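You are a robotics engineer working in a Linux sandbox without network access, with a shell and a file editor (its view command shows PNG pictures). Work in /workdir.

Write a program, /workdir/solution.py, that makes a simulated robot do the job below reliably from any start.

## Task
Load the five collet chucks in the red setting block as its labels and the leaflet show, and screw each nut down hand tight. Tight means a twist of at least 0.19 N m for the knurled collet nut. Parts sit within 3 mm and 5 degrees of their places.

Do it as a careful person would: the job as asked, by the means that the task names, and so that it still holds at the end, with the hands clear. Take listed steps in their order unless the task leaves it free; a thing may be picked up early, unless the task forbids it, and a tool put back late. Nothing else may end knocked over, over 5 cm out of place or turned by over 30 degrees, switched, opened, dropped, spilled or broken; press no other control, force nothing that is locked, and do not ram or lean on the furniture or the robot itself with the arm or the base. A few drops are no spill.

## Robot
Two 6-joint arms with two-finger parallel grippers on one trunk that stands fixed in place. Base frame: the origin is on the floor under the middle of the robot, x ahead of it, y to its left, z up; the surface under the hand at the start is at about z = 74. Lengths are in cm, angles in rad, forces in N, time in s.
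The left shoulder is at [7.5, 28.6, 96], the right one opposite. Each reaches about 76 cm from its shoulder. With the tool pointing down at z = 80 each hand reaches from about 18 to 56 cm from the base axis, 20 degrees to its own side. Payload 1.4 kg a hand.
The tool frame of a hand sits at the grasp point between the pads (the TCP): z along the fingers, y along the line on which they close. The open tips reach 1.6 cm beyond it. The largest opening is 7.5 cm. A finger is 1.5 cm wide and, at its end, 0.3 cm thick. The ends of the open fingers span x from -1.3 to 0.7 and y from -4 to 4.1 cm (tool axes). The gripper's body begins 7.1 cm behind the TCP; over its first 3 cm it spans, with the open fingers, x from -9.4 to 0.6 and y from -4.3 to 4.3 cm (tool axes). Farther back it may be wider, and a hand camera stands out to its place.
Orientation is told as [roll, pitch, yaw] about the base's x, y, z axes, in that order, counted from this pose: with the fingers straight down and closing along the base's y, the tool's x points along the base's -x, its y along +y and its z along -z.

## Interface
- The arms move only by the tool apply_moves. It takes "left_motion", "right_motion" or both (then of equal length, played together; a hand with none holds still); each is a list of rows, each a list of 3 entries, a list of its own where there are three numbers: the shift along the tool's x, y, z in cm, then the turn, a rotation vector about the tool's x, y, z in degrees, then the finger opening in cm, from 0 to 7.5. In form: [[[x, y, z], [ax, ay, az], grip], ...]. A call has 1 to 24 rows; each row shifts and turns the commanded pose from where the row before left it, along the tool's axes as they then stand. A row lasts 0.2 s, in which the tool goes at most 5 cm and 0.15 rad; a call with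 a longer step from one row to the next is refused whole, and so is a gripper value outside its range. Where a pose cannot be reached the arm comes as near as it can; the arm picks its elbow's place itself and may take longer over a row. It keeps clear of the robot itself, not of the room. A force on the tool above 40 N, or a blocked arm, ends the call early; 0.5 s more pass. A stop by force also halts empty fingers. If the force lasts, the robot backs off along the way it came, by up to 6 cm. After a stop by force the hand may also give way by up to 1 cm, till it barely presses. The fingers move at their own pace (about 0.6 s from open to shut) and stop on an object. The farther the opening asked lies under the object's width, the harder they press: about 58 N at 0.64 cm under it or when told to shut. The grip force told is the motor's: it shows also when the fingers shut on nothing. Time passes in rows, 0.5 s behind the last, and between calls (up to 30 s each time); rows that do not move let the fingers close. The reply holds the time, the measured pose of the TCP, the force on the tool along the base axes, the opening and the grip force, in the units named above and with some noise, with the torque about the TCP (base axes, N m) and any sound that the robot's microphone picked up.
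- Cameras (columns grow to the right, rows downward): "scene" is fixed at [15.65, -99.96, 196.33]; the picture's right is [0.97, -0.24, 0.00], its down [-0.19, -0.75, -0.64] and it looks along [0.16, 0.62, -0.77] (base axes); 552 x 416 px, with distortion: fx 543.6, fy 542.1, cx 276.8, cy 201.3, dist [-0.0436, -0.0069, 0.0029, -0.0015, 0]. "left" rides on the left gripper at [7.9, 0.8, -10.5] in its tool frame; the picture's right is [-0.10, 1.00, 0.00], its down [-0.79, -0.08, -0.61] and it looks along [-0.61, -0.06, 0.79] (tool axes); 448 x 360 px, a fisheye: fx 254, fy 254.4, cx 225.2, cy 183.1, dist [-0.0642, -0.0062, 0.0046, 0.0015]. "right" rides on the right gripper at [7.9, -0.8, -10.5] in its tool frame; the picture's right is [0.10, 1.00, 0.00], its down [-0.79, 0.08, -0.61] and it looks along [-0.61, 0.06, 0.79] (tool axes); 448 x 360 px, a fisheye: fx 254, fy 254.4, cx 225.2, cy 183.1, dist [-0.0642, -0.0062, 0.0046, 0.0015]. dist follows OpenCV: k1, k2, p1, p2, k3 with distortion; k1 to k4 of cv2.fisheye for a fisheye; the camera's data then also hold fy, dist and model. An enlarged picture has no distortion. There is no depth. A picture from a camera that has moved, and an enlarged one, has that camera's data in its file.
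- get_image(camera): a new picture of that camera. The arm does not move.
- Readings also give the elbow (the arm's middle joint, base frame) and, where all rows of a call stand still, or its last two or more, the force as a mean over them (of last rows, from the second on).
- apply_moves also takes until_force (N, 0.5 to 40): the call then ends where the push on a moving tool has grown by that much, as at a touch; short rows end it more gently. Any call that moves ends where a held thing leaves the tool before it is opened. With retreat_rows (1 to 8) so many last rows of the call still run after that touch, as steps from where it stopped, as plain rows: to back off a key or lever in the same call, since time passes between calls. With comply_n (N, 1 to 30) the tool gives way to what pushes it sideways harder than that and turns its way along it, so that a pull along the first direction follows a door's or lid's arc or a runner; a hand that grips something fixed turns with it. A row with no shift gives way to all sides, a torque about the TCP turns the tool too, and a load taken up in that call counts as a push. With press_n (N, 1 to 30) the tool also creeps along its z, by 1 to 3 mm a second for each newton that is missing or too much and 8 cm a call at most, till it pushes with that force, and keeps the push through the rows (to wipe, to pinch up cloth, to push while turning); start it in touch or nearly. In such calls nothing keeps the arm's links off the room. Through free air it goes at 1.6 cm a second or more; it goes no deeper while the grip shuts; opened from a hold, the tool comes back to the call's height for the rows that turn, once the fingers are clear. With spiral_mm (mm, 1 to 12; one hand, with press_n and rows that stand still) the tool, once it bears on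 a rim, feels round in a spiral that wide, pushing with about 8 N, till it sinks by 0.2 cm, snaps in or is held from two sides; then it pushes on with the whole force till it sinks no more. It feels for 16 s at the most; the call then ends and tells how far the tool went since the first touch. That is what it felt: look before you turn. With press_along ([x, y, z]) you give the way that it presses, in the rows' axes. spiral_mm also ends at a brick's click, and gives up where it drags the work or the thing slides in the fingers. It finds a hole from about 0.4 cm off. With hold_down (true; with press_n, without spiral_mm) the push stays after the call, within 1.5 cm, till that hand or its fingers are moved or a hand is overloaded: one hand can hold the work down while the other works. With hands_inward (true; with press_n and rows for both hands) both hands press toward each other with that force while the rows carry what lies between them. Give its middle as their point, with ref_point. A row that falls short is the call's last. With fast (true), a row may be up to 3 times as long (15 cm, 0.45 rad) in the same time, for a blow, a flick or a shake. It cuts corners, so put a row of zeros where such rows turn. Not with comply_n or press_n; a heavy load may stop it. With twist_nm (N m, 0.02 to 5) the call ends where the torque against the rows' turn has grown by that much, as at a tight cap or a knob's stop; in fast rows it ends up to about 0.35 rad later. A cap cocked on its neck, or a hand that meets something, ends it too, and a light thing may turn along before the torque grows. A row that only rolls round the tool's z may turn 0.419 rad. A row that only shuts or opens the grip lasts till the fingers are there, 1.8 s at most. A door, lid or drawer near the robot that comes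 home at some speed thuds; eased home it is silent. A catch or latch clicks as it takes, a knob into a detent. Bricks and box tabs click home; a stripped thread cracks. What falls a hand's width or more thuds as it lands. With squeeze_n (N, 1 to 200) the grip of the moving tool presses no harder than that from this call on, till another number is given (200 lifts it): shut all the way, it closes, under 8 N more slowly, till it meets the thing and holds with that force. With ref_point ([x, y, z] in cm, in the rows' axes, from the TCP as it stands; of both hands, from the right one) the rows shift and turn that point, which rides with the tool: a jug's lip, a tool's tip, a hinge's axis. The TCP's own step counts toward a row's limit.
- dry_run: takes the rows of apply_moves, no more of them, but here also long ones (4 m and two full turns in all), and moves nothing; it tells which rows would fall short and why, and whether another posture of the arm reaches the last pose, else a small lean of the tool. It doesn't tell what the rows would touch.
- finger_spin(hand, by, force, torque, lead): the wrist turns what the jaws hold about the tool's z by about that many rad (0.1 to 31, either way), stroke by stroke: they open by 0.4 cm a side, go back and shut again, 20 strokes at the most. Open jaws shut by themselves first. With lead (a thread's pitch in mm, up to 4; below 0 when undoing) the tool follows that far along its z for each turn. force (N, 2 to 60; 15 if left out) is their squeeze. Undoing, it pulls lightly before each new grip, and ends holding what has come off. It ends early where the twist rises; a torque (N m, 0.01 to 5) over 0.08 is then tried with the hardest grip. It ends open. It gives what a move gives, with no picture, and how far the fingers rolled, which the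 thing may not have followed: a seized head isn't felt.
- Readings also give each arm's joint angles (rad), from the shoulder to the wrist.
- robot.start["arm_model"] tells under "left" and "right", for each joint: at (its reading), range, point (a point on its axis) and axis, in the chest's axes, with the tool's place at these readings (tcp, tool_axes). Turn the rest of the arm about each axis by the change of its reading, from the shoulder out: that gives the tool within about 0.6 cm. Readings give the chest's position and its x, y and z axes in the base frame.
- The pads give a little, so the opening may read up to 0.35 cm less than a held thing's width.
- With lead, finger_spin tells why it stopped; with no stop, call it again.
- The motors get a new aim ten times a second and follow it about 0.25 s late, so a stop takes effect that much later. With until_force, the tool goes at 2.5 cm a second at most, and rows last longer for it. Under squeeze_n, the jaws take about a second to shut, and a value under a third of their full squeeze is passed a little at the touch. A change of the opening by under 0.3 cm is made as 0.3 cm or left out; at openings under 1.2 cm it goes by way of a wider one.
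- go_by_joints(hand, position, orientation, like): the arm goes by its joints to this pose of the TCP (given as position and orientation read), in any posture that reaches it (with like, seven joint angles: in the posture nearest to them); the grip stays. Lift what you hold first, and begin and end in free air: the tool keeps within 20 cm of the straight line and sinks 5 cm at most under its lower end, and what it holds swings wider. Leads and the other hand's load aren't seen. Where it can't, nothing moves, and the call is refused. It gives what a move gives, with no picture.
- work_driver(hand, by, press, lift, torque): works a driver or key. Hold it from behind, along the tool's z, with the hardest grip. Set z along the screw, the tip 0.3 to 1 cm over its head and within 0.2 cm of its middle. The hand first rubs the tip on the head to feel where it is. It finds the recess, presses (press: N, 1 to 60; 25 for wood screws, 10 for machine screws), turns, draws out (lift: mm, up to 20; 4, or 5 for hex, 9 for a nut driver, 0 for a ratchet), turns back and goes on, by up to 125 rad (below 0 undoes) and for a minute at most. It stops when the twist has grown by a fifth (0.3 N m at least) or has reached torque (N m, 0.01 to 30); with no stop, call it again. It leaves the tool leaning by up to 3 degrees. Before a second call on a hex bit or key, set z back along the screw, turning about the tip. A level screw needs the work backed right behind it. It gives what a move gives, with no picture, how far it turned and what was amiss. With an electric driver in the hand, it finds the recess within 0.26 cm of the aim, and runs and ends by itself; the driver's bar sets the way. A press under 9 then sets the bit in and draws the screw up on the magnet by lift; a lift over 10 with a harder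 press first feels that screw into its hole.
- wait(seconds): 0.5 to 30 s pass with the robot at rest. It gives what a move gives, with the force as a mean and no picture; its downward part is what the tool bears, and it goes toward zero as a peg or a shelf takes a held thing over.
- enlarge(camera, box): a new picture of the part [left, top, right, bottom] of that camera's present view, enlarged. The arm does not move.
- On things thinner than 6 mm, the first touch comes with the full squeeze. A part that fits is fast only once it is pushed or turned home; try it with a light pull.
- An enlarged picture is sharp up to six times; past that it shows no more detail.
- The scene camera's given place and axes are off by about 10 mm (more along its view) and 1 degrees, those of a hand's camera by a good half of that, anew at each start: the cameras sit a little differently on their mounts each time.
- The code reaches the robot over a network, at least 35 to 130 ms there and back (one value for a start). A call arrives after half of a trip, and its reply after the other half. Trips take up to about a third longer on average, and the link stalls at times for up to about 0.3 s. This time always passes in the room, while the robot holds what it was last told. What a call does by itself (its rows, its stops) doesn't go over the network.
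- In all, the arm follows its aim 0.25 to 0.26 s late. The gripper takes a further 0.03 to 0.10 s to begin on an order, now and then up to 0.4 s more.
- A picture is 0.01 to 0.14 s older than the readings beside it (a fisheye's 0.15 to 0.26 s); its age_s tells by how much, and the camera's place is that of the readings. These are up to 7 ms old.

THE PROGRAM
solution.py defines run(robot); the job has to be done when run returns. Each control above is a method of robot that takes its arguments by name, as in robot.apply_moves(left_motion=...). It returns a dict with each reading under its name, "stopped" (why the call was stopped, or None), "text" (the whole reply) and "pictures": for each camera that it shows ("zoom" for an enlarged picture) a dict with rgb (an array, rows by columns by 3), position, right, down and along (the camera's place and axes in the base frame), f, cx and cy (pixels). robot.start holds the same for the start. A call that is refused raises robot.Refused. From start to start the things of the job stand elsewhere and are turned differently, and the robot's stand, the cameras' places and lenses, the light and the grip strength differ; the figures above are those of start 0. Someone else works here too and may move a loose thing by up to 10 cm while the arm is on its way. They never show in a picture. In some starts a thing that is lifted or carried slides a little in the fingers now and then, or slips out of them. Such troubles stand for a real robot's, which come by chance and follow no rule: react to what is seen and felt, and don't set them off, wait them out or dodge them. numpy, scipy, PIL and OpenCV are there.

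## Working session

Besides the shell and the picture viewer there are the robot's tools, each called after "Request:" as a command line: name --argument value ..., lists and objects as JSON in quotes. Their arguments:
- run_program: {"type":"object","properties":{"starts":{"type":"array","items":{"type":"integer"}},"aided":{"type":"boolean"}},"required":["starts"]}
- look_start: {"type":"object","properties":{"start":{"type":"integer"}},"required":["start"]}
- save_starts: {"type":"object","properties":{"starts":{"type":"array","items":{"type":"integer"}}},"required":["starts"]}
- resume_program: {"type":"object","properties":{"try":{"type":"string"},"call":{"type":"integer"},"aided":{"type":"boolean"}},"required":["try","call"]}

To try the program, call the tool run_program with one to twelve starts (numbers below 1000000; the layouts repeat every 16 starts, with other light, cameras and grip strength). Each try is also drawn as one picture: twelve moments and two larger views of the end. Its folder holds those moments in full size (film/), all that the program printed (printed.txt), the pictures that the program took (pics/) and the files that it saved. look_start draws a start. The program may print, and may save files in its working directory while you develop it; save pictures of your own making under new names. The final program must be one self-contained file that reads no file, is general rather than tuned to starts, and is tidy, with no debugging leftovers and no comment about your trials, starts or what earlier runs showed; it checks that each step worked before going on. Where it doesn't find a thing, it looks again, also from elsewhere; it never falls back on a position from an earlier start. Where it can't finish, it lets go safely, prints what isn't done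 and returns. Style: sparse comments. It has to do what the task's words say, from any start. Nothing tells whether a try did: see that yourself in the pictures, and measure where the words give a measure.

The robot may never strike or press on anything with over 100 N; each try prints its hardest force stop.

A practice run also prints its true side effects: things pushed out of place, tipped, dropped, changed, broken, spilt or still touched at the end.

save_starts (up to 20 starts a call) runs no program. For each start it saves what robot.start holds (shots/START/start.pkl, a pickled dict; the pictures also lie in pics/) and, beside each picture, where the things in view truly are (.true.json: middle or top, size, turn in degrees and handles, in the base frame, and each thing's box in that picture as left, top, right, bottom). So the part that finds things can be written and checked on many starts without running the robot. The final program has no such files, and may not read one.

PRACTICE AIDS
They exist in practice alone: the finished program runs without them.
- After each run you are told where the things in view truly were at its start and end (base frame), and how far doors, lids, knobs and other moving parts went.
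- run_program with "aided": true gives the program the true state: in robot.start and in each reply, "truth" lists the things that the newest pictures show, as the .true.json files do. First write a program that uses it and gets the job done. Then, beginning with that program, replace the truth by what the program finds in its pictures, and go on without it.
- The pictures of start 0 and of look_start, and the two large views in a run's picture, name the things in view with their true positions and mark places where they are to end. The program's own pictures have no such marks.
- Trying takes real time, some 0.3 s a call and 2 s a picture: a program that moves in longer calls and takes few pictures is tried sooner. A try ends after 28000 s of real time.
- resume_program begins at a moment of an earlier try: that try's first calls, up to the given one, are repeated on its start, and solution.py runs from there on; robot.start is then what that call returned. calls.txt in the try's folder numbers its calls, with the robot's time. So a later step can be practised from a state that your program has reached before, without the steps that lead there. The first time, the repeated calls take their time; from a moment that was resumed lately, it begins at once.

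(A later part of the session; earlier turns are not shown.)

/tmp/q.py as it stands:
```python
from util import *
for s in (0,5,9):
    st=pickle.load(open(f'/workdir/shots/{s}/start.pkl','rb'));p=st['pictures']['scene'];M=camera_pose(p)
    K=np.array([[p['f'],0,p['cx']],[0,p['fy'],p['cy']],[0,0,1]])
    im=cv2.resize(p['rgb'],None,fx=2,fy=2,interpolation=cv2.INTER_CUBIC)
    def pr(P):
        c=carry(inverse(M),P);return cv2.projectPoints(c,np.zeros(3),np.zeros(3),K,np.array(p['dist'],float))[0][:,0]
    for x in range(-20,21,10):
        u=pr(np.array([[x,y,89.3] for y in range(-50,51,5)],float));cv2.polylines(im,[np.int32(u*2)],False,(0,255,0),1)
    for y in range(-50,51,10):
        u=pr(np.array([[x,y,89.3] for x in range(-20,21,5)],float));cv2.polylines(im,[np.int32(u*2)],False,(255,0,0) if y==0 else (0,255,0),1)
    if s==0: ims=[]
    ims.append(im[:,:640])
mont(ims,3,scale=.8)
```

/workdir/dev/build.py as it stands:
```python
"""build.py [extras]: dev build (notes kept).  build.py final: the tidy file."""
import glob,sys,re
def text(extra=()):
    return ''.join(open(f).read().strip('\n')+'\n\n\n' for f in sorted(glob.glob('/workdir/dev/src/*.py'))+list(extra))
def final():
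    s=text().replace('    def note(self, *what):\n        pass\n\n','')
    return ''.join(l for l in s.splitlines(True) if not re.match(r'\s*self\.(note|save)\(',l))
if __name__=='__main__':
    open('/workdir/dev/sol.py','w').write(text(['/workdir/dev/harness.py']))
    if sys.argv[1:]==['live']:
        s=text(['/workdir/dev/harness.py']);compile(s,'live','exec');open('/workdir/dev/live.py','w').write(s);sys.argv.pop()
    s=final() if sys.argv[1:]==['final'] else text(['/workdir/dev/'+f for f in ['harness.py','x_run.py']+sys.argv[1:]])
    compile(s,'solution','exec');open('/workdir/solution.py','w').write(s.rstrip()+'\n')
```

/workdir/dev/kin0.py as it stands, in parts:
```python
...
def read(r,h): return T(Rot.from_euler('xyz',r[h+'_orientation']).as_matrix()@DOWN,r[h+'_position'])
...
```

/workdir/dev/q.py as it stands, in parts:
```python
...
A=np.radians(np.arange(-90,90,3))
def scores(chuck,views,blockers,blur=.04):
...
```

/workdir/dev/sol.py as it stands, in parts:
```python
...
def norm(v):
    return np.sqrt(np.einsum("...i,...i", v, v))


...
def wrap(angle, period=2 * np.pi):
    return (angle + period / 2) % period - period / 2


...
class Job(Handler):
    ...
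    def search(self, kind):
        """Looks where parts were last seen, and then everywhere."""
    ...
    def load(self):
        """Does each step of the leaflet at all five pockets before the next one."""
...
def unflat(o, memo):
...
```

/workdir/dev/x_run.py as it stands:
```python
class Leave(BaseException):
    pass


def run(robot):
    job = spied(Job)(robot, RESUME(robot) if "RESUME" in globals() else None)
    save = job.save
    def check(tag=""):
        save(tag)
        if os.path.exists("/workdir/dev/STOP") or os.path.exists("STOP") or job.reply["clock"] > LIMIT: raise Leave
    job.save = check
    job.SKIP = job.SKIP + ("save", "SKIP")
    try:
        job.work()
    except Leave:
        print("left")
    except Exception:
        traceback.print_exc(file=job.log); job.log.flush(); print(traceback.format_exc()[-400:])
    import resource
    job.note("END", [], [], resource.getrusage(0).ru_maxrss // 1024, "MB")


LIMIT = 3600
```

```bash
cd /workdir/dev; cat > q2.py <<'E'
from q import *
import sys
for run in sys.argv[1:]:
    L=open(f'/workdir/runs/{run}/log.txt').read().splitlines()
    for i,l in enumerate(L):
        m=re.search(r'(n\d+_surround)',l)
        if not m: continue
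        views,th,al=unflat(pickle.load(open(f'/workdir/runs/{run}/{m[1]}.pkl','rb')),{})
        if th[1].kind!='chuck': continue
        c=th[1]
        s=scores(c,views,[x for x in al if norm(x.middle-c.middle)>2])[0]
        out=[]
        for pen in (.4,.6):
            tot=s[:,0]-pen*s[:,1];b=tot.argmax();far=abs(wrap(A-A[b],np.pi))>.3
            out+=[round(np.degrees(A[b])),tot[b].round(1),tot[far].max().round(1),s[b].round(0)]
        tw=next((x for x in L[i:i+5] if '] twist' in x),'').split()
        print(run,m[1][:4],*out,'|',tw[6:9])
E
(timeout 280 python3 q2.py 023_start83 023_start72 023_start68 023_start76 023_start78 > /tmp/p1.txt &  timeout 280 python3 q2.py 023_start80 023_start82 023_start87 023_start90 023_start77 > /tmp/p2.txt; wait); cat /tmp/p1.txt /tmp/p2.txt | cut -c10-
```

```text
83 n009 -78 40.3 18.9 [69. 72.] -78 25.9 4.3 [69. 72.] | ['-132.00', '-131.71', '-0.05']
83 n011 -33 33.5 19.7 [59. 64.] -33 20.7 6.1 [59. 64.] | ['-132.00', '-131.59', '-0.03']
83 n013 18 22.0 13.1 [39. 43.] 18 13.4 0.4 [39. 43.] | ['-132.00', '-131.51', '-0.05']
83 n015 69 28.6 15.0 [49. 50.] 69 18.6 1.5 [49. 50.] | ['-132.00', '-131.57', '-0.04']
83 n017 -60 38.4 13.2 [64. 64.] -60 25.6 2.8 [64. 64.] | ['-132.00', '-131.58', '-0.03']
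83 n019 -15 30.9 15.6 [52. 52.] -15 20.5 2.8 [52. 52.] | ['-132.00', '-131.34', '0.04']
83 n021 36 22.4 12.3 [40. 44.] 36 13.6 2.1 [40. 44.] | ['-132.00', '-131.17', '-0.01']
83 n023 84 27.8 16.9 [49. 54.] 84 17.0 3.3 [49. 54.] | ['-132.00', '-131.41', '0.01']
83 n025 -45 37.7 14.0 [64. 66.] -45 24.5 4.0 [64. 66.] | ['-132.00', '-131.58', '-0.00']
83 n027 -36 18.0 14.2 [48. 74.] 6 4.4 3.2 [34. 49.] | ['-132.00', '-6.05', '-0.83']
83 n037 36 23.8 14.5 [41. 43.] 36 15.2 4.3 [41. 43.] | ['-132.00', '-39.31', '-0.90']
83 n048 -18 31.0 15.0 [53. 56.] -18 19.8 4.2 [53. 56.] | ['-156.00', '-155.13', '-0.03']
83 n050 3 32.3 15.8 [58. 65.] 3 19.3 5.2 [58. 65.] | ['-156.00', '-8.68', '-0.74']
83 n061 -60 23.6 18.1 [41. 44.] -60 14.8 6.9 [41. 44.] | ['-144.00', '-143.30', '-0.03']
83 n063 -24 28.5 15.9 [50. 53.] -24 17.9 6.3 [50. 53.] | ['-144.00', '-143.56', '-0.04']
83 n065 12 38.4 18.4 [64. 64.] 12 25.6 8.6 [64. 64.] | ['-144.00', '-143.17', '-0.09']
83 n067 48 22.8 17.5 [41. 46.] 48 13.6 5.1 [41. 46.] | ['-144.00', '-54.45', '-0.83']
72 n018 -36 22.0 14.8 [37. 38.] -36 14.4 7.2 [37. 38.] | ['-132.00', '-131.46', '-0.03']
72 n020 15 26.6 11.4 [46. 48.] 15 17.0 3.8 [46. 48.] | ['-132.00', '-10.42', '-0.23']
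72 n034 -48 31.1 16.5 [56. 62.] -48 18.7 6.5 [56. 62.] | ['-120.00', '-119.40', '-0.06']
72 n036 12 24.5 16.8 [41. 42.] 12 16.1 6.9 [41. 42.] | ['-120.00', '-15.64', '-0.95']
72 n051 -27 40.4 23.8 [68. 70.] -27 26.4 10.0 [68. 70.] | ['-132.00', '-131.60', '-0.01']
72 n053 -66 19.5 18.7 [46. 66.] 24 10.3 6.7 [36. 42.] | ['-132.00', '-131.34', '-0.04']
72 n055 72 25.2 18.9 [42. 43.] 72 16.6 5.5 [42. 43.] | ['-132.00', '-132.04', '0.02']
72 n057 -60 33.9 18.0 [58. 60.] -60 21.9 7.8 [58. 60.] | ['-132.00', '-131.44', '0.02']
72 n059 -9 28.8 23.0 [48. 48.] -9 19.2 9.4 [48. 48.] | ['-132.00', '-131.30', '0.06']
72 n061 42 20.4 18.0 [36. 40.] 42 12.4 4.8 [36. 40.] | ['-132.00', '-131.37', '-0.00']
72 n063 -90 26.2 20.9 [45. 47.] -90 16.8 8.3 [45. 47.] | ['-132.00', '-131.56', '0.00']
72 n065 -36 29.8 16.3 [51. 53.] -36 19.2 7.9 [51. 53.] | ['-132.00', '-131.90', '-0.05']
72 n067 84 15.8 14.8 [34. 46.] 60 7.0 6.6 [30. 39.] | ['-132.00', '-6.14', '-0.99']
72 n081 75 27.3 24.1 [46. 47.] 75 17.9 9.3 [46. 47.] | ['-132.00', '-131.45', '0.02']
72 n083 -54 40.1 23.9 [70. 74.] -54 25.3 9.1 [70. 74.] | ['-132.00', '-131.15', '-0.02']
72 n085 -15 25.8 25.3 [55. 74.] -6 13.9 10.5 [49. 58.] | ['-132.00', '-1.64', '-0.11']
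72 n087 18 18.6 13.9 [45. 66.] 18 5.4 3.9 [45. 66.] | ['132.00', '2.86', '-0.98']
68 n009 -90 17.5 16.6 [45. 68.] -69 4.6 4.5 [41. 60.] | ['-108.00', '-107.16', '-0.06']
68 n011 -3 17.1 10.1 [34. 43.] -3 8.5 2.3 [34. 43.] | ['-108.00', '-15.34', '-0.22']
68 n021 -48 29.3 19.4 [50. 52.] -48 18.9 6.2 [50. 52.] | ['-132.00', '-131.35', '-0.88']
68 n033 -36 33.3 16.0 [58. 61.] -36 21.1 6.0 [58. 61.] | ['-132.00', '-131.61', '-0.02']
68 n035 21 19.8 16.0 [37. 43.] 21 11.2 5.0 [37. 43.] | ['-132.00', '-131.84', '0.04']
68 n037 81 19.8 13.8 [36. 40.] 81 11.8 3.2 [36. 40.] | ['-132.00', '-131.83', '-0.02']
68 n039 -48 31.2 10.8 [52. 52.] -48 20.8 2.6 [52. 52.] | ['-132.00', '-131.65', '-0.78']
76 n018 -84 26.4 14.8 [48. 53.] -84 15.8 1.8 [48. 53.] | ['-120.00', '-96.38', '-0.99']
76 n028 12 32.3 16.5 [59. 66.] 12 19.1 3.4 [59. 66.] | ['-120.00', '-119.38', '-0.05']
76 n030 18 14.5 13.3 [44. 74.] 72 4.3 -0.2 [31. 45.] | ['-120.00', '-69.75', '-0.80']
78 n011 -36 30.4 13.6 [54. 60.] -36 18.4 2.3 [54. 60.] | ['-132.00', '-131.37', '0.03']
78 n013 12 22.2 13.1 [41. 47.] 12 12.8 0.9 [41. 47.] | ['-132.00', '-22.98', '-0.03']
78 n023 39 22.7 12.6 [40. 44.] 39 13.9 2.2 [40. 44.] | ['-120.00', '-39.97', '-0.86']
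78 n041 -15 35.7 15.0 [60. 60.] -15 23.7 2.7 [60. 60.] | ['-120.00', '-119.27', '0.00']
78 n043 33 14.6 13.5 [36. 54.] 60 4.8 3.8 [28. 38.] | ['-120.00', '-119.25', '0.05']
78 n045 15 18.4 13.5 [48. 74.] -75 4.6 3.6 [21. 27.] | ['-120.00', '-109.79', '-0.88']
78 n055 -18 16.9 14.4 [41. 61.] 54 6.6 5.9 [29. 38.] | ['-96.00', '-10.42', '-0.87']
80 n009 -36 31.9 14.7 [57. 63.] -36 19.3 0.4 [57. 63.] | ['-132.00', '-130.88', '-0.01']
80 n011 9 38.5 12.7 [65. 66.] 9 25.3 0.5 [65. 66.] | ['-132.00', '-131.19', '-0.03']
80 n013 63 26.6 11.4 [47. 52.] 63 16.2 -0.0 [47. 52.] | ['-132.00', '-131.26', '-0.05']
80 n015 -57 26.5 12.7 [46. 49.] -57 16.7 0.3 [46. 49.] | ['-132.00', '-130.84', '-0.05']
80 n017 -6 24.6 7.6 [51. 67.] -6 11.2 -2.6 [51. 67.] | ['-132.00', '-3.12', '0.09']
80 n019 -6 15.6 11.7 [35. 49.] -6 5.8 -1.5 [35. 49.] | ['132.00', '23.44', '-0.77']
80 n030 84 22.4 15.6 [38. 39.] 84 14.6 4.6 [38. 39.] | ['-132.00', '-131.78', '0.08']
80 n032 -48 30.8 15.6 [52. 53.] -48 20.2 7.2 [52. 53.] | ['-132.00', '-131.79', '0.09']
80 n065 -18 31.0 10.2 [54. 57.] -18 19.6 -0.2 [54. 57.] | ['-166.16', '-164.90', '-0.07']
80 n067 3 32.4 11.4 [60. 68.] 3 18.8 0.4 [60. 68.] | ['-166.16', '-23.07', '-0.69']
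82 n011 -24 30.2 8.4 [52. 54.] -24 19.4 -1.6 [52. 54.] | ['-120.00', '-119.74', '-0.02']
82 n013 39 18.1 11.4 [34. 40.] 39 10.1 -0.5 [34. 40.] | ['-120.00', '-119.33', '-0.85']
82 n023 -27 35.6 16.7 [63. 68.] -27 22.0 2.7 [63. 68.] | ['-132.00', '-131.97', '0.03']
82 n025 24 20.1 13.9 [38. 44.] 24 11.3 0.6 [38. 44.] | ['-132.00', '-43.46', '-0.12']
82 n035 -24 38.1 19.3 [68. 74.] -24 23.3 4.5 [68. 74.] | ['-120.00', '-119.92', '-0.03']
82 n037 39 28.0 16.3 [47. 48.] 39 18.4 2.7 [47. 48.] | ['-120.00', '-48.66', '-0.06']
82 n048 -24 21.6 15.9 [52. 76.] -27 7.8 2.7 [47. 66.] | ['-132.00', '-131.48', '-0.03']
82 n050 15 23.3 13.3 [54. 76.] 9 8.3 -0.3 [49. 68.] | ['-132.00', '-17.70', '0.02']
82 n130 0 19.7 9.9 [37. 42.] 0 11.3 -3.3 [37. 42.] | ['-108.00', '-3.18', '-0.10']
87 n023 -3 27.7 19.1 [48. 51.] -3 17.5 5.4 [48. 51.] | ['-120.00', '-119.80', '-0.07']
87 n025 54 26.0 17.2 [45. 48.] 54 16.4 5.8 [45. 48.] | ['-120.00', '-118.34', '-1.03']
87 n036 -72 27.2 13.4 [46. 46.] -72 18.0 1.4 [46. 46.] | ['-132.00', '-105.76', '-0.84']
87 n050 -21 11.3 10.3 [24. 32.] 0 5.9 4.9 [19. 22.] | ['-132.00', '-131.20', '-0.03']
87 n052 15 19.9 12.0 [35. 37.] 15 12.5 8.0 [35. 37.] | ['-132.00', '-15.57', '-0.86']
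87 n070 3 27.0 13.1 [50. 57.] 3 15.6 4.5 [50. 57.] | ['-108.00', '-18.27', '-0.12']
90 n030 -27 34.3 19.3 [59. 61.] -27 22.1 6.7 [59. 61.] | ['-144.00', '-143.74', '0.00']
90 n032 9 24.0 15.1 [42. 46.] 9 14.8 3.6 [42. 46.] | ['-144.00', '-10.63', '-0.93']
90 n046 48 29.7 19.8 [50. 52.] 48 19.3 5.4 [50. 52.] | ['-144.00', '-56.48', '-0.90']
77 n018 24 41.1 17.2 [69. 69.] 24 27.3 5.4 [69. 69.] | ['-144.00', '-143.01', '-0.04']
77 n020 60 29.0 16.2 [50. 52.] 60 18.6 2.6 [50. 52.] | ['-144.00', '-84.27', '-0.84']
```

```bash
cd /workdir/dev; ls STOP 2>/dev/null; python3 build.py; df -h /workdir | tail -1
```

```text
/dev/vda        252G   20G   62G  25% /
```

Request:
run_program --starts '[32,33,50,52,54,55,58,60,61,88,89,79]'

```text
start 32: the program ran to its end; ended at 2301 s after 1423 calls; force stops 0; side effects: none; picture: runs/024_start32/film.png
truly, at the start (base frame, cm): collet chuck middle [26.6, 31.9, 75.9], turned -30.0 degrees; red collet middle [63.2, -41.4, 75.8], turned 23.0 degrees; gold twist drill middle [47.3, -37.4, 79.0], turned -86.0 degrees; collet chuck middle [41.9, 37.4, 76.2], turned -117.0 degrees; yellow collet middle [57.3, -30.6, 74.9], turned 61.0 degrees; silver slot drill middle [48.1, -49.4, 78.0], turned -86.0 degrees; collet chuck middle [42.7, 0.8, 76.2], turned -44.0 degrees; green collet middle [56.8, -38.2, 75.8], turned -51.0 degrees; grey reamer middle [47.8, -45.4, 79.6], turned -86.0 degrees; collet chuck middle [28.1, -1.7, 75.9], turned 134.0 degrees; blue collet middle [29.8, -43.1, 75.8], turned -129.0 degrees; black spot drill middle [47.0, -33.4, 78.4], turned -86.0 degrees; collet chuck middle [57.0, 24.5, 75.9], turned 113.0 degrees; white collet middle [39.8, -7.7, 75.8], turned -10.0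 degrees; purple end mill middle [47.6, -41.4, 78.5], turned -86.0 degrees; knurled collet nut middle [61.3, -29.8, 75.1], turned -138.0 degrees
truly, at the end (base frame, cm): collet chuck middle [51.0, 2.8, 81.0], turned 88.0 degrees; red collet middle [51.0, 2.8, 86.8], turned 63.0 degrees; gold twist drill middle [51.0, 2.8, 89.6], turned -87.0 degrees; collet chuck middle [51.0, -3.6, 81.0], turned -91.0 degrees; yellow collet middle [51.0, -3.6, 86.8], turned -106.0 degrees; silver slot drill middle [51.0, -3.6, 88.6], turned -76.0 degrees; collet chuck middle [51.0, -10.0, 81.0], turned -91.0 degrees; green collet middle [51.0, -10.0, 86.8], turned -60.0 degrees; grey reamer middle [51.0, -10.0, 90.2], turned 68.0 degrees; collet chuck middle [51.0, -16.4, 81.0], turned 89.0 degrees; blue collet middle [51.0, -16.4, 86.8], turned 42.0 degrees; black spot drill middle [51.0, -16.4, 89.0], turned 164.0 degrees; collet chuck middle [51.0, -22.8, 81.0], turned 89.0 degrees; white collet middle [51.1, -22.8, 86.8], turned 52.0 degrees; purple end mill middle [51.1, -22.8, 89.1], turned -39.0 degrees; knurled collet nut middle [51.0, -22.8, 87.6], turned -140.0 degrees
All five chucks are loaded and tight.

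start 33: the program ran to its end; ended at 2344 s after 1404 calls; force stops 0; side effects: none; picture: runs/024_start33/film.png
truly, at the start (base frame, cm): collet chuck middle [40.3, 26.1, 75.9], turned 63.0 degrees; red collet middle [62.5, -8.8, 75.8], turned 78.0 degrees; gold twist drill middle [50.5, -19.2, 79.0], turned -101.0 degrees; collet chuck middle [32.7, 33.1, 81.0], turned -13.0 degrees; yellow collet middle [45.3, -23.5, 75.0], turned -90.0 degrees; silver slot drill middle [48.2, -31.0, 78.0], turned -101.0 degrees; collet chuck middle [26.4, 20.1, 76.2], turned -147.0 degrees; green collet middle [60.6, -3.5, 75.8], turned -149.0 degrees; grey reamer middle [49.0, -27.0, 79.6], turned -101.0 degrees; collet chuck middle [38.2, 59.5, 76.2], turned -86.0 degrees; blue collet middle [34.0, -7.9, 75.8], turned -33.0 degrees; black spot drill middle [51.3, -15.3, 78.4], turned -101.0 degrees; collet chuck middle [52.2, 38.2, 76.2], turned 8.0 degrees; white collet middle [26.7, -18.7, 75.8], turned 159.0 degrees; purple end mill middle [49.8, -23.1, 78.5], turned -101.0 degrees; knurled collet nut middle [37.3, 16.2, 75.1], turned 150.0 degrees
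truly, at the end (base frame, cm): collet chuck middle [51.0, -2.7, 81.0], turned -90.0 degrees; gold twist drill middle [51.0, 22.9, 89.6], turned -110.0 degrees; collet chuck middle [51.0, 16.4, 81.0], turned 89.0 degrees; yellow collet middle [51.0, 16.5, 86.8], turned -73.0 degrees; silver slot drill middle [51.0, 16.4, 88.6], turned -133.0 degrees; collet chuck middle [51.0, 22.8, 81.0], turned -91.0 degrees; grey reamer middle [51.0, 10.0, 90.2], turned 97.0 degrees; collet chuck middle [51.0, 10.0, 81.0], turned 89.0 degrees; blue collet middle [51.0, 3.6, 86.8], turned -109.0 degrees; black spot drill middle [51.0, 3.6, 89.0], turned -78.0 degrees; collet chuck middle [51.0, 3.6, 81.0], turned 89.0 degrees; white collet middle [50.9, -2.7, 86.8], turned -104.0 degrees; purple end mill middle [51.0, -2.7, 89.1], turned 153.0 degrees; knurled collet nut middle [51.0, 22.8, 87.6], turned 143.0 degrees; knurled collet nut middle [51.0, 10.0, 87.6], turned -170.0 degrees; knurled collet nut middle [51.0, 16.4, 87.6], turned 71.0 degrees
All five chucks are loaded and tight.

start 50: the program ran to its end; ended at 2598 s after 1543 calls; force stops 0; side effects: none; picture: runs/024_start50/film.png
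truly, at the start (base frame, cm): collet chuck middle [32.7, 13.2, 75.9], turned 29.0 degrees; red collet middle [40.0, -41.4, 75.8], turned 147.0 degrees; gold twist drill middle [55.1, -32.9, 79.0], turned -96.0 degrees; collet chuck middle [54.0, 46.0, 76.2], turned -139.0 degrees; yellow collet middle [41.2, -9.5, 75.8], turned 38.0 degrees; silver slot drill middle [53.9, -44.8, 78.0], turned -96.0 degrees; collet chuck middle [38.2, -0.7, 76.2], turned 51.0 degrees; green collet middle [58.0, -23.4, 75.8], turned -38.0 degrees; grey reamer middle [54.3, -40.9, 79.6], turned -96.0 degrees; collet chuck middle [57.8, 27.8, 76.2], turned 80.0 degrees; blue collet middle [35.3, -36.8, 75.8], turned 50.0 degrees; black spot drill middle [55.5, -28.9, 78.4], turned -96.0 degrees; collet chuck middle [43.9, 17.6, 76.0], turned -70.0 degrees; white collet middle [68.7, -32.0, 75.8], turned -135.0 degrees; purple end mill middle [54.7, -36.9, 78.5], turned -96.0 degrees; knurled collet nut middle [70.6, -8.9, 75.1], turned -5.0 degrees
truly, at the end (base frame, cm): collet chuck middle [56.0, -6.4, 81.0], turned 89.0 degrees; red collet middle [56.0, 12.8, 86.8], turned 142.0 degrees; gold twist drill middle [56.0, 12.8, 89.6], turned -39.0 degrees; collet chuck middle [56.0, 0.0, 81.0], turned 88.0 degrees; yellow collet middle [56.0, 6.4, 86.8], turned 79.0 degrees; silver slot drill middle [56.0, 6.4, 88.6], turned -131.0 degrees; collet chuck middle [56.0, 12.8, 81.0], turned 89.0 degrees; green collet middle [56.0, 0.0, 86.8], turned -31.0 degrees; grey reamer middle [56.0, 0.0, 90.2], turned -86.0 degrees; collet chuck middle [56.0, 6.4, 81.0], turned -91.0 degrees; blue collet middle [55.9, -6.4, 86.8], turned 58.0 degrees; black spot drill middle [56.0, -6.4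, 89.0], turned -2.0 degrees; collet chuck middle [56.0, -12.8, 81.0], turned 89.0 degrees; white collet middle [56.0, -12.8, 86.8], turned -136.0 degrees; purple end mill middle [56.0, -12.8, 89.1], turned -179.0 degrees; knurled collet nut middle [56.0, 6.4, 87.6], turned 6.0 degrees
All five chucks are loaded and tight.

start 52: the program ran to its end; ended at 2741 s after 1570 calls; force stops 0; side effects: none; picture: runs/024_start52/film.png
truly, at the start (base frame, cm): collet chuck middle [50.6, 54.6, 76.0], turned 12.0 degrees; red collet middle [33.5, -15.0, 75.8], turned -39.0 degrees; gold twist drill middle [52.6, -30.2, 79.0], turned -86.0 degrees; collet chuck middle [55.6, 50.2, 76.3], turned 97.0 degrees; yellow collet middle [41.7, -0.6, 75.8], turned -102.0 degrees; silver slot drill middle [53.4, -42.2, 78.0], turned -86.0 degrees; collet chuck middle [50.2, 23.5, 76.2], turned 17.0 degrees; green collet middle [47.2, -0.5, 75.8], turned -164.0 degrees; grey reamer middle [53.2, -38.2, 79.6], turned -86.0 degrees; collet chuck middle [64.3, 30.3, 76.2], turned 33.0 degrees; blue collet middle [35.0, -20.7, 75.8], turned -1.0 degrees; black spot drill middle [52.3, -26.2, 78.4], turned -86.0 degrees; collet chuck middle [46.3, 10.4, 75.9], turned -55.0 degrees; white collet middle [58.4, -52.2, 75.8], turned -146.0 degrees; purple end mill middle [52.9, -34.2, 78.5], turned -86.0 degrees; knurled collet nut middle [42.4, -10.6, 75.1], turned 83.0 degrees
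truly, at the end (base frame, cm): collet chuck middle [56.0, 0.0, 81.0], turned 89.0 degrees; red collet middle [56.0, 12.8, 86.8], turned 32.0 degrees; gold twist drill middle [56.0, 12.8, 89.6], turned -24.0 degrees; collet chuck middle [56.0, 12.8, 81.0], turned 89.0 degrees; yellow collet middle [56.0, 6.4, 86.8], turned 176.0 degrees; silver slot drill middle [56.0, 6.4, 88.6], turned -5.0 degrees; collet chuck middle [56.0, 6.4, 81.0], turned 89.0 degrees; green collet middle [56.0, 0.0, 86.8], turned -139.0 degrees; grey reamer middle [56.0, 0.0, 90.2], turned 11.0 degrees; collet chuck middle [56.0, -6.4, 81.0], turned 89.0 degrees; blue collet middle [55.9, -6.3, 86.8], turned -122.0 degrees; black spot drill middle [56.0, -6.4, 89.0], turned -2.0 degrees; collet chuck middle [56.0, -12.8, 81.0], turned -90.0 degrees; white collet middle [56.0, -12.8, 86.8], turned -151.0 degrees; purple end mill middle [56.0, -12.8, 89.1], turned -33.0 degrees; knurled collet nut middle [56.0, -12.8, 87.6], turned 84.0 degrees
All five chucks are loaded and tight.

start 54: the program ran to its end; ended at 2745 s after 1690 calls; force stops 0; side effects: none; picture: runs/024_start54/film.png
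truly, at the start (base frame, cm): collet chuck middle [31.2, 50.4, 75.9], turned -178.0 degrees; red collet middle [51.0, -6.4, 75.8], turned -78.0 degrees; gold twist drill middle [54.6, -32.2, 79.0], turned -89.0 degrees; collet chuck middle [52.6, 15.6, 76.2], turned 162.0 degrees; yellow collet middle [41.6, -53.8, 75.8], turned 36.0 degrees; silver slot drill middle [54.7, -44.2, 78.0], turned -89.0 degrees; collet chuck middle [33.8, -13.9, 76.2], turned -76.0 degrees; green collet middle [61.5, -29.8, 75.8], turned -173.0 degrees; grey reamer middle [54.7, -40.2, 79.6], turned -89.0 degrees; collet chuck middle [39.2, 8.1, 76.0], turned -15.0 degrees; blue collet middle [48.5, -34.0, 74.9], turned -92.0 degrees; black spot drill middle [54.6, -28.2, 78.4], turned -89.0 degrees; collet chuck middle [56.9, 30.2, 76.2], turned -128.0 degrees; white collet middle [44.9, -4.4, 75.8], turned 2.0 degrees; purple end mill middle [54.6, -36.2, 78.5], turned -89.0 degrees; knurled collet nut middle [37.4, -32.5, 75.1], turned 3.0 degrees
truly, at the end (base frame, cm): collet chuck middle [56.0, -11.3, 81.0], turned -91.0 degrees; red collet middle [56.0, 7.8, 86.8], turned -82.0 degrees; gold twist drill middle [56.0, 7.8, 89.6], turned -25.0 degrees; collet chuck middle [56.0, -17.8, 81.0], turned -91.0 degrees; yellow collet middle [56.1, 1.4, 86.8], turned 29.0 degrees; silver slot drill middle [56.1, 1.4, 88.6], turned 179.0 degrees; collet chuck middle [56.0, -5.0, 81.0], turned -91.0 degrees; green collet middle [55.9, -5.0, 86.8], turned -176.0 degrees; grey reamer middle [56.0, -5.0, 90.2], turned -13.0 degrees; collet chuck middle [56.0, 1.4, 81.0], turned -91.0 degrees; blue collet middle [56.0, -11.4, 86.8], turned -42.0 degrees; black spot drill middle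 [56.0, -11.4, 89.0], turned -45.0 degrees; collet chuck middle [56.0, 7.8, 81.0], turned 89.0 degrees; purple end mill middle [56.1, -17.8, 89.1], turned 139.0 degrees; knurled collet nut middle [56.0, -11.3, 87.6], turned 73.0 degrees; knurled collet nut middle [56.0, 1.4, 87.6], turned -178.0 degrees
All five chucks are loaded and tight.

start 55: the program ran to its end; ended at 2382 s after 1506 calls; force stops 0; side effects: none; picture: runs/024_start55/film.png
truly, at the start (base frame, cm): collet chuck middle [42.6, 39.0, 75.9], turned 90.0 degrees; red collet middle [73.0, -28.4, 75.8], turned 175.0 degrees; gold twist drill middle [53.9, -34.9, 79.0], turned -92.0 degrees; collet chuck middle [45.5, 12.4, 75.9], turned -85.0 degrees; yellow collet middle [34.2, -31.6, 75.8], turned -9.0 degrees; silver slot drill middle [53.6, -46.9, 78.0], turned -92.0 degrees; collet chuck middle [42.8, 1.6, 76.2], turned 63.0 degrees; green collet middle [42.2, -9.4, 75.8], turned 133.0 degrees; grey reamer middle [53.7, -42.9, 79.6], turned -92.0 degrees; collet chuck middle [61.1, 20.1, 76.2], turned 27.0 degrees; blue collet middle [48.2, -55.3, 75.8], turned 2.0 degrees; black spot drill middle [54.0, -30.9, 78.4], turned -92.0 degrees; collet chuck middle [37.8, 10.1, 75.9], turned -122.0 degrees; white collet middle [46.9, -45.6, 76.6], turned 115.0 degrees; purple end mill middle [53.8, -38.9, 78.5], turned -92.0 degrees; knurled collet nut middle [43.5, -19.0, 75.1], turned 136.0 degrees
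truly, at the end (base frame, cm): collet chuck middle [56.0, -5.0, 81.0], turned 89.0 degrees; red collet middle [56.0, 7.8, 86.8], turned -161.0 degrees; gold twist drill middle [56.0, 7.8, 89.6], turned -67.0 degrees; collet chuck middle [56.0, -11.4, 81.0], turned 89.0 degrees; yellow collet middle [56.0, 1.4, 86.8], turned -21.0 degrees; silver slot drill middle [56.0, 1.4, 88.6], turned -111.0 degrees; collet chuck middle [56.0, 1.4, 81.0], turned -91.0 degrees; green collet middle [56.0, -5.0, 86.8], turned 131.0 degrees; grey reamer middle [55.9, -5.0, 90.2], turned 71.0 degrees; collet chuck middle [56.0, 7.8, 81.0], turned 88.0 degrees; blue collet middle [56.0, -11.4, 86.8], turned 46.0 degrees; black spot drill middle [56.0, -11.3, 89.0], turned -44.0 degrees; collet chuck middle [56.0, -17.7, 81.0], turned 90.0 degrees; white collet middle [56.0, -17.8, 86.8], turned 29.0 degrees; purple end mill middle [55.9, -17.7, 89.1], turned -32.0 degrees; knurled collet nut middle [56.0, -11.4, 87.6], turned 41.0 degrees
All five chucks are loaded and tight.

start 58: the program ran to its end; ended at 2445 s after 1605 calls; force stops 0; side effects: none; picture: runs/024_start58/film.png
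truly, at the start (base frame, cm): collet chuck middle [47.2, 21.2, 76.0], turned -36.0 degrees; red collet middle [33.2, -40.8, 75.8], turned -111.0 degrees; gold twist drill middle [47.4, -31.0, 79.0], turned -94.0 degrees; collet chuck middle [42.2, 11.4, 76.0], turned -49.0 degrees; yellow collet middle [49.1, -52.2, 75.8], turned 10.0 degrees; silver slot drill middle [46.7, -43.0, 78.0], turned -94.0 degrees; collet chuck middle [39.6, 0.1, 76.2], turned 105.0 degrees; green collet middle [57.3, 6.5, 75.8], turned -45.0 degrees; grey reamer middle [46.9, -39.0, 79.6], turned -94.0 degrees; collet chuck middle [30.7, 8.8, 76.2], turned -118.0 degrees; blue collet middle [59.1, -40.8, 75.8], turned 148.0 degrees; black spot drill middle [47.7, -27.0, 78.4], turned -94.0 degrees; collet chuck middle [54.7, 40.9, 76.2], turned 20.0 degrees; white collet middle [27.5, -18.3, 75.8], turned 174.0 degrees; purple end mill middle [47.2, -35.0, 78.5], turned -94.0 degrees; knurled collet nut middle [36.4, -12.5, 75.1], turned 161.0 degrees
truly, at the end (base frame, cm): collet chuck middle [51.0, -12.8, 81.0], turned 89.0 degrees; red collet middle [51.0, 12.8, 86.8], turned -14.0 degrees; gold twist drill middle [51.0, 12.8, 89.6], turned -104.0 degrees; collet chuck middle [51.0, 12.8, 81.0], turned 89.0 degrees; yellow collet middle [51.0, 6.4, 86.8], turned 58.0 degrees; silver slot drill middle [51.0, 6.4, 88.6], turned -146.0 degrees; collet chuck middle [51.0, 0.0, 81.0], turned 89.0 degrees; green collet middle [51.0, 0.0, 86.8], turned -29.0 degrees; grey reamer middle [51.0, 0.0, 90.2], turned -59.0 degrees; collet chuck middle [51.0, 6.4, 81.0], turned 89.0 degrees; blue collet middle [50.9, -6.4, 86.8], turned 59.0 degrees; black spot drill middle [50.9,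 -6.4, 89.0], turned -120.0 degrees; collet chuck middle [51.0, -6.4, 81.0], turned 89.0 degrees; white collet middle [51.0, -12.8, 86.8], turned 17.0 degrees; purple end mill middle [50.9, -12.7, 89.1], turned 165.0 degrees; knurled collet nut middle [51.0, 6.4, 87.6], turned 136.0 degrees
All five chucks are loaded and tight.

start 60: the program ran to its end; ended at 3042 s after 1842 calls; force stops 0; side effects: none; picture: runs/024_start60/film.png
truly, at the start (base frame, cm): collet chuck middle [59.9, 32.9, 75.9], turned 101.0 degrees; red collet middle [58.2, -21.0, 75.8], turned 40.0 degrees; gold twist drill middle [51.8, -24.0, 79.0], turned -92.0 degrees; collet chuck middle [36.5, 54.7, 76.2], turned -111.0 degrees; yellow collet middle [44.5, 0.1, 75.8], turned -22.0 degrees; silver slot drill middle [51.5, -36.0, 78.0], turned -92.0 degrees; collet chuck middle [32.9, 4.1, 76.2], turned 14.0 degrees; green collet middle [41.5, -4.7, 75.8], turned -28.0 degrees; grey reamer middle [51.6, -32.0, 79.6], turned -92.0 degrees; collet chuck middle [41.2, 9.8, 76.2], turned -4.0 degrees; blue collet middle [65.2, -18.9, 75.8], turned 149.0 degrees; black spot drill middle [51.9, -20.0, 78.4], turned -92.0 degrees; collet chuck middle [48.3, 17.2, 75.9], turned -17.0 degrees; white collet middle [34.5, -29.8, 75.8], turned -69.0 degrees; purple end mill middle [51.7, -28.0, 78.5], turned -92.0 degrees; knurled collet nut middle [35.6, -23.8, 75.1], turned -162.0 degrees
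truly, at the end (base frame, cm): collet chuck middle [56.0, -1.4, 81.0], turned 88.0 degrees; red collet middle [56.1, 17.8, 86.8], turned 57.0 degrees; gold twist drill middle [56.1, 17.8, 89.6], turned -93.0 degrees; collet chuck middle [56.0, 5.0, 81.0], turned 89.0 degrees; yellow collet middle [56.0, 11.4, 86.8], turned -122.0 degrees; silver slot drill middle [56.0, 11.4, 88.6], turned 27.0 degrees; collet chuck middle [56.0, 11.4, 81.0], turned 88.0 degrees; green collet middle [56.0, 5.0, 86.8], turned -113.0 degrees; grey reamer middle [56.0, 5.0, 90.2], turned -90.0 degrees; collet chuck middle [56.0, -7.8, 81.0], turned 89.0 degrees; blue collet middle [56.1, -1.4, 86.8], turned 178.0 degrees; black spot drill middle [56.1, -1.4, 89.0], turned -92.0 degrees; collet chuck middle [56.0, 17.8, 81.0], turned -91.0 degrees; white collet middle [56.0, -7.8, 86.8], turned -10.0 degrees; purple end mill middle [56.0, -7.8, 89.1], turned -13.0 degrees; knurled collet nut middle [56.0, 5.0, 87.6], turned -152.0 degrees
All five chucks are loaded and tight.

start 61: the program ran to its end; ended at 2151 s after 1310 calls; force stops 0; side effects: none; picture: runs/024_start61/film.png
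truly, at the start (base frame, cm): collet chuck middle [49.4, 27.6, 76.2], turned -105.0 degrees; red collet middle [61.7, -26.8, 75.8], turned -175.0 degrees; gold twist drill middle [49.2, -30.7, 79.0], turned -86.0 degrees; collet chuck middle [32.6, -2.7, 75.9], turned 76.0 degrees; yellow collet middle [59.5, -19.4, 75.8], turned 34.0 degrees; silver slot drill middle [50.1, -42.7, 78.0], turned -86.0 degrees; collet chuck middle [33.6, 11.4, 76.2], turned -3.0 degrees; green collet middle [39.5, 5.1, 75.8], turned -19.0 degrees; grey reamer middle [49.8, -38.7, 79.6], turned -86.0 degrees; collet chuck middle [45.0, 4.2, 76.2], turned -176.0 degrees; blue collet middle [39.2, -45.9, 75.8], turned -148.0 degrees; black spot drill middle [48.9, -26.7, 78.4], turned -86.0 degrees; collet chuck middle [51.6, 36.1, 75.9], turned -173.0 degrees; white collet middle [56.3, -26.0, 75.8], turned 103.0 degrees; purple end mill middle [49.5, -34.7, 78.5], turned -86.0 degrees; knurled collet nut middle [56.9, -13.9, 75.1], turned 148.0 degrees
truly, at the end (base frame, cm): collet chuck middle [51.0, 0.0, 81.0], turned 89.0 degrees; red collet middle [51.0, 12.8, 86.8], turned 169.0 degrees; gold twist drill middle [51.0, 12.8, 89.6], turned -100.0 degrees; collet chuck middle [51.0, -12.8, 81.0], turned 89.0 degrees; yellow collet middle [51.0, 6.4, 86.8], turned 31.0 degrees; silver slot drill middle [51.0, 6.4, 88.6], turned -119.0 degrees; collet chuck middle [51.0, 6.4, 81.0], turned -91.0 degrees; green collet middle [51.0, 0.0, 86.8], turned -151.0 degrees; grey reamer middle [51.0, 0.0, 90.2], turned -58.0 degrees; collet chuck middle [51.0, 12.8, 81.0], turned 89.0 degrees; blue collet middle [50.9, -6.4, 86.8], turned 119.0 degrees; black spot drill middle [51.0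, -6.4, 89.0], turned -151.0 degrees; collet chuck middle [51.0, -6.4, 81.0], turned 89.0 degrees; white collet middle [51.0, -12.8, 86.8], turned 100.0 degrees; purple end mill middle [51.0, -12.7, 89.1], turned 159.0 degrees; knurled collet nut middle [51.0, 6.4, 87.6], turned -79.0 degrees
All five chucks are loaded and tight.

start 88: the program ran to its end; ended at 2930 s after 1844 calls; force stops 0; side effects: none; picture: runs/024_start88/film.png
truly, at the start (base frame, cm): collet chuck middle [31.2, 41.1, 75.9], turned 15.0 degrees; red collet middle [50.1, -4.7, 74.9], turned 58.0 degrees; gold twist drill middle [56.8, -21.7, 79.0], turned -66.0 degrees; collet chuck middle [38.1, 20.7, 76.3], turned -58.0 degrees; yellow collet middle [42.8, 2.3, 75.8], turned 56.0 degrees; silver slot drill middle [61.7, -32.7, 78.0], turned -66.0 degrees; collet chuck middle [59.4, 31.5, 76.2], turned 94.0 degrees; green collet middle [45.9, -3.9, 75.8], turned -157.0 degrees; grey reamer middle [60.1, -29.0, 79.6], turned -66.0 degrees; collet chuck middle [62.0, 51.2, 75.9], turned 6.0 degrees; blue collet middle [45.1, -39.6, 75.8], turned -101.0 degrees; black spot drill middle [55.1, -18.1, 78.4], turned -66.0 degrees; collet chuck middle [54.9, 40.6, 75.9], turned -43.0 degrees; white collet middle [47.1, 1.1, 75.8], turned -168.0 degrees; purple end mill middle [58.4, -25.4, 78.5], turned -66.0 degrees; knurled collet nut middle [43.4, 24.0, 75.1], turned 79.0 degrees
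truly, at the end (base frame, cm): collet chuck middle [56.0, 3.6, 81.0], turned 88.0 degrees; red collet middle [56.0, 22.8, 86.8], turned -123.0 degrees; gold twist drill middle [56.0, 22.8, 89.6], turned -63.0 degrees; collet chuck middle [56.0, 22.8, 81.0], turned 89.0 degrees; yellow collet middle [56.0, 16.4, 86.8], turned 58.0 degrees; silver slot drill middle [56.0, 16.4, 88.6], turned -3.0 degrees; collet chuck middle [56.0, 16.4, 81.0], turned 88.0 degrees; green collet middle [56.0, 10.0, 86.8], turned -155.0 degrees; grey reamer middle [56.0, 10.0, 90.2], turned -65.0 degrees; collet chuck middle [56.0, 10.0, 81.0], turned 89.0 degrees; blue collet middle [56.0, 3.6, 86.8], turned -91.0 degrees; black spot drill middle [56.0, 3.6, 89.0], turned -31.0 degrees; collet chuck middle [56.0, -2.8, 81.0], turned 89.0 degrees; white collet middle [56.0, -2.7, 86.8], turned 179.0 degrees; purple end mill middle [56.0, -2.8, 89.1], turned -164.0 degrees; knurled collet nut middle [56.0, 10.0, 87.6], turned 60.0 degrees
All five chucks are loaded and tight.

start 89: the program ran to its end; ended at 2355 s after 1441 calls; force stops 0; side effects: none; picture: runs/024_start89/film.png
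truly, at the start (base frame, cm): collet chuck middle [44.0, 7.3, 75.9], turned -42.0 degrees; red collet middle [54.1, -22.5, 76.8], turned 28.0 degrees; gold twist drill middle [57.7, -32.9, 79.0], turned -82.0 degrees; collet chuck middle [32.9, 9.5, 76.2], turned 56.0 degrees; yellow collet middle [36.4, -27.7, 75.8], turned 126.0 degrees; silver slot drill middle [59.4, -44.8, 78.0], turned -82.0 degrees; collet chuck middle [47.5, -15.2, 76.2], turned 166.0 degrees; green collet middle [36.3, -5.5, 75.8], turned -54.0 degrees; grey reamer middle [58.8, -40.9, 79.6], turned -82.0 degrees; collet chuck middle [50.1, 17.1, 76.0], turned 11.0 degrees; blue collet middle [56.8, -51.8, 75.8], turned 70.0 degrees; black spot drill middle [57.1, -29.0, 78.4], turned -82.0 degrees; collet chuck middle [42.3, 0.2, 76.3], turned 134.0 degrees; white collet middle [33.3, -9.6, 75.8], turned 7.0 degrees; purple end mill middle [58.3, -36.9, 78.5], turned -82.0 degrees; knurled collet nut middle [65.7, -23.4, 75.1], turned -111.0 degrees
truly, at the end (base frame, cm): collet chuck middle [56.0, 1.4, 81.0], turned -91.0 degrees; gold twist drill middle [56.0, 7.8, 89.6], turned -33.0 degrees; collet chuck middle [56.0, -5.0, 81.0], turned -91.0 degrees; yellow collet middle [56.0, 1.4, 86.8], turned 94.0 degrees; silver slot drill middle [56.0, 1.4, 88.6], turned -56.0 degrees; collet chuck middle [56.0, -17.8, 81.0], turned 89.0 degrees; green collet middle [56.0, -5.0, 86.8], turned 161.0 degrees; grey reamer middle [56.0, -5.0, 90.2], turned -48.0 degrees; collet chuck middle [56.0, -11.4, 81.0], turned 89.0 degrees; blue collet middle [56.0, -11.4, 86.8], turned 64.0 degrees; black spot drill middle [56.0, -11.4, 89.0], turned -28.0 degrees; collet chuck middle [56.0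, 7.8, 81.0], turned 89.0 degrees; white collet middle [56.1, -17.8, 86.8], turned 149.0 degrees; purple end mill middle [56.1, -17.8, 89.1], turned -51.0 degrees; knurled collet nut middle [56.0, -5.0, 87.6], turned -159.0 degrees; knurled collet nut middle [56.0, 7.8, 87.6], turned -80.0 degrees
All five chucks are loaded and tight.

start 79: the program ran to its end; ended at 2805 s after 1695 calls; force stops 0; side effects: none; picture: runs/024_start79/film.png
truly, at the start (base frame, cm): collet chuck middle [57.5, 26.9, 75.9], turned 176.0 degrees; red collet middle [35.6, -30.3, 75.8], turned 48.0 degrees; gold twist drill middle [55.4, -29.8, 79.0], turned -93.0 degrees; collet chuck middle [34.3, 45.0, 76.0], turned 153.0 degrees; yellow collet middle [30.8, -16.5, 75.8], turned 138.0 degrees; silver slot drill middle [54.9, -41.8, 78.0], turned -93.0 degrees; collet chuck middle [37.7, -0.5, 76.2], turned 151.0 degrees; green collet middle [50.4, -12.0, 75.8], turned 147.0 degrees; grey reamer middle [55.1, -37.8, 79.6], turned -93.0 degrees; collet chuck middle [40.5, 14.6, 76.2], turned 58.0 degrees; blue collet middle [44.5, -43.3, 75.8], turned -15.0 degrees; black spot drill middle [55.6, -25.8, 78.4], turned -93.0 degrees; collet chuck middle [49.3, 11.3, 76.2], turned -17.0 degrees; white collet middle [44.6, -47.6, 75.8], turned 165.0 degrees; purple end mill middle [55.2, -33.8, 78.5], turned -93.0 degrees; knurled collet nut middle [36.9, -15.4, 75.1], turned -84.0 degrees
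truly, at the end (base frame, cm): collet chuck middle [56.0, 0.0, 81.0], turned -91.0 degrees; red collet middle [56.0, 12.8, 86.8], turned 11.0 degrees; gold twist drill middle [56.0, 12.8, 89.6], turned -49.0 degrees; collet chuck middle [56.0, 12.8, 81.0], turned 88.0 degrees; yellow collet middle [56.0, 6.4, 86.8], turned 147.0 degrees; silver slot drill middle [56.0, 6.4, 88.6], turned -124.0 degrees; collet chuck middle [56.0, -6.4, 81.0], turned 89.0 degrees; green collet middle [56.0, 0.0, 86.8], turned 150.0 degrees; grey reamer middle [56.0, 0.0, 90.2], turned -91.0 degrees; collet chuck middle [56.0, 6.4, 81.0], turned 90.0 degrees; blue collet middle [56.0, -6.4, 86.8], turned -15.0 degrees; black spot drill middle [56.0, -6.4, 89.0], turned -46.0 degrees; collet chuck middle [56.0, -12.8, 81.0], turned -90.0 degrees; white collet middle [56.0, -12.8, 86.8], turned -160.0 degrees; purple end mill middle [55.9, -12.7, 89.1], turned -13.0 degrees; knurled collet nut middle [56.0, -12.8, 87.6], turned -120.0 degrees
All five chucks are loaded and tight.
```

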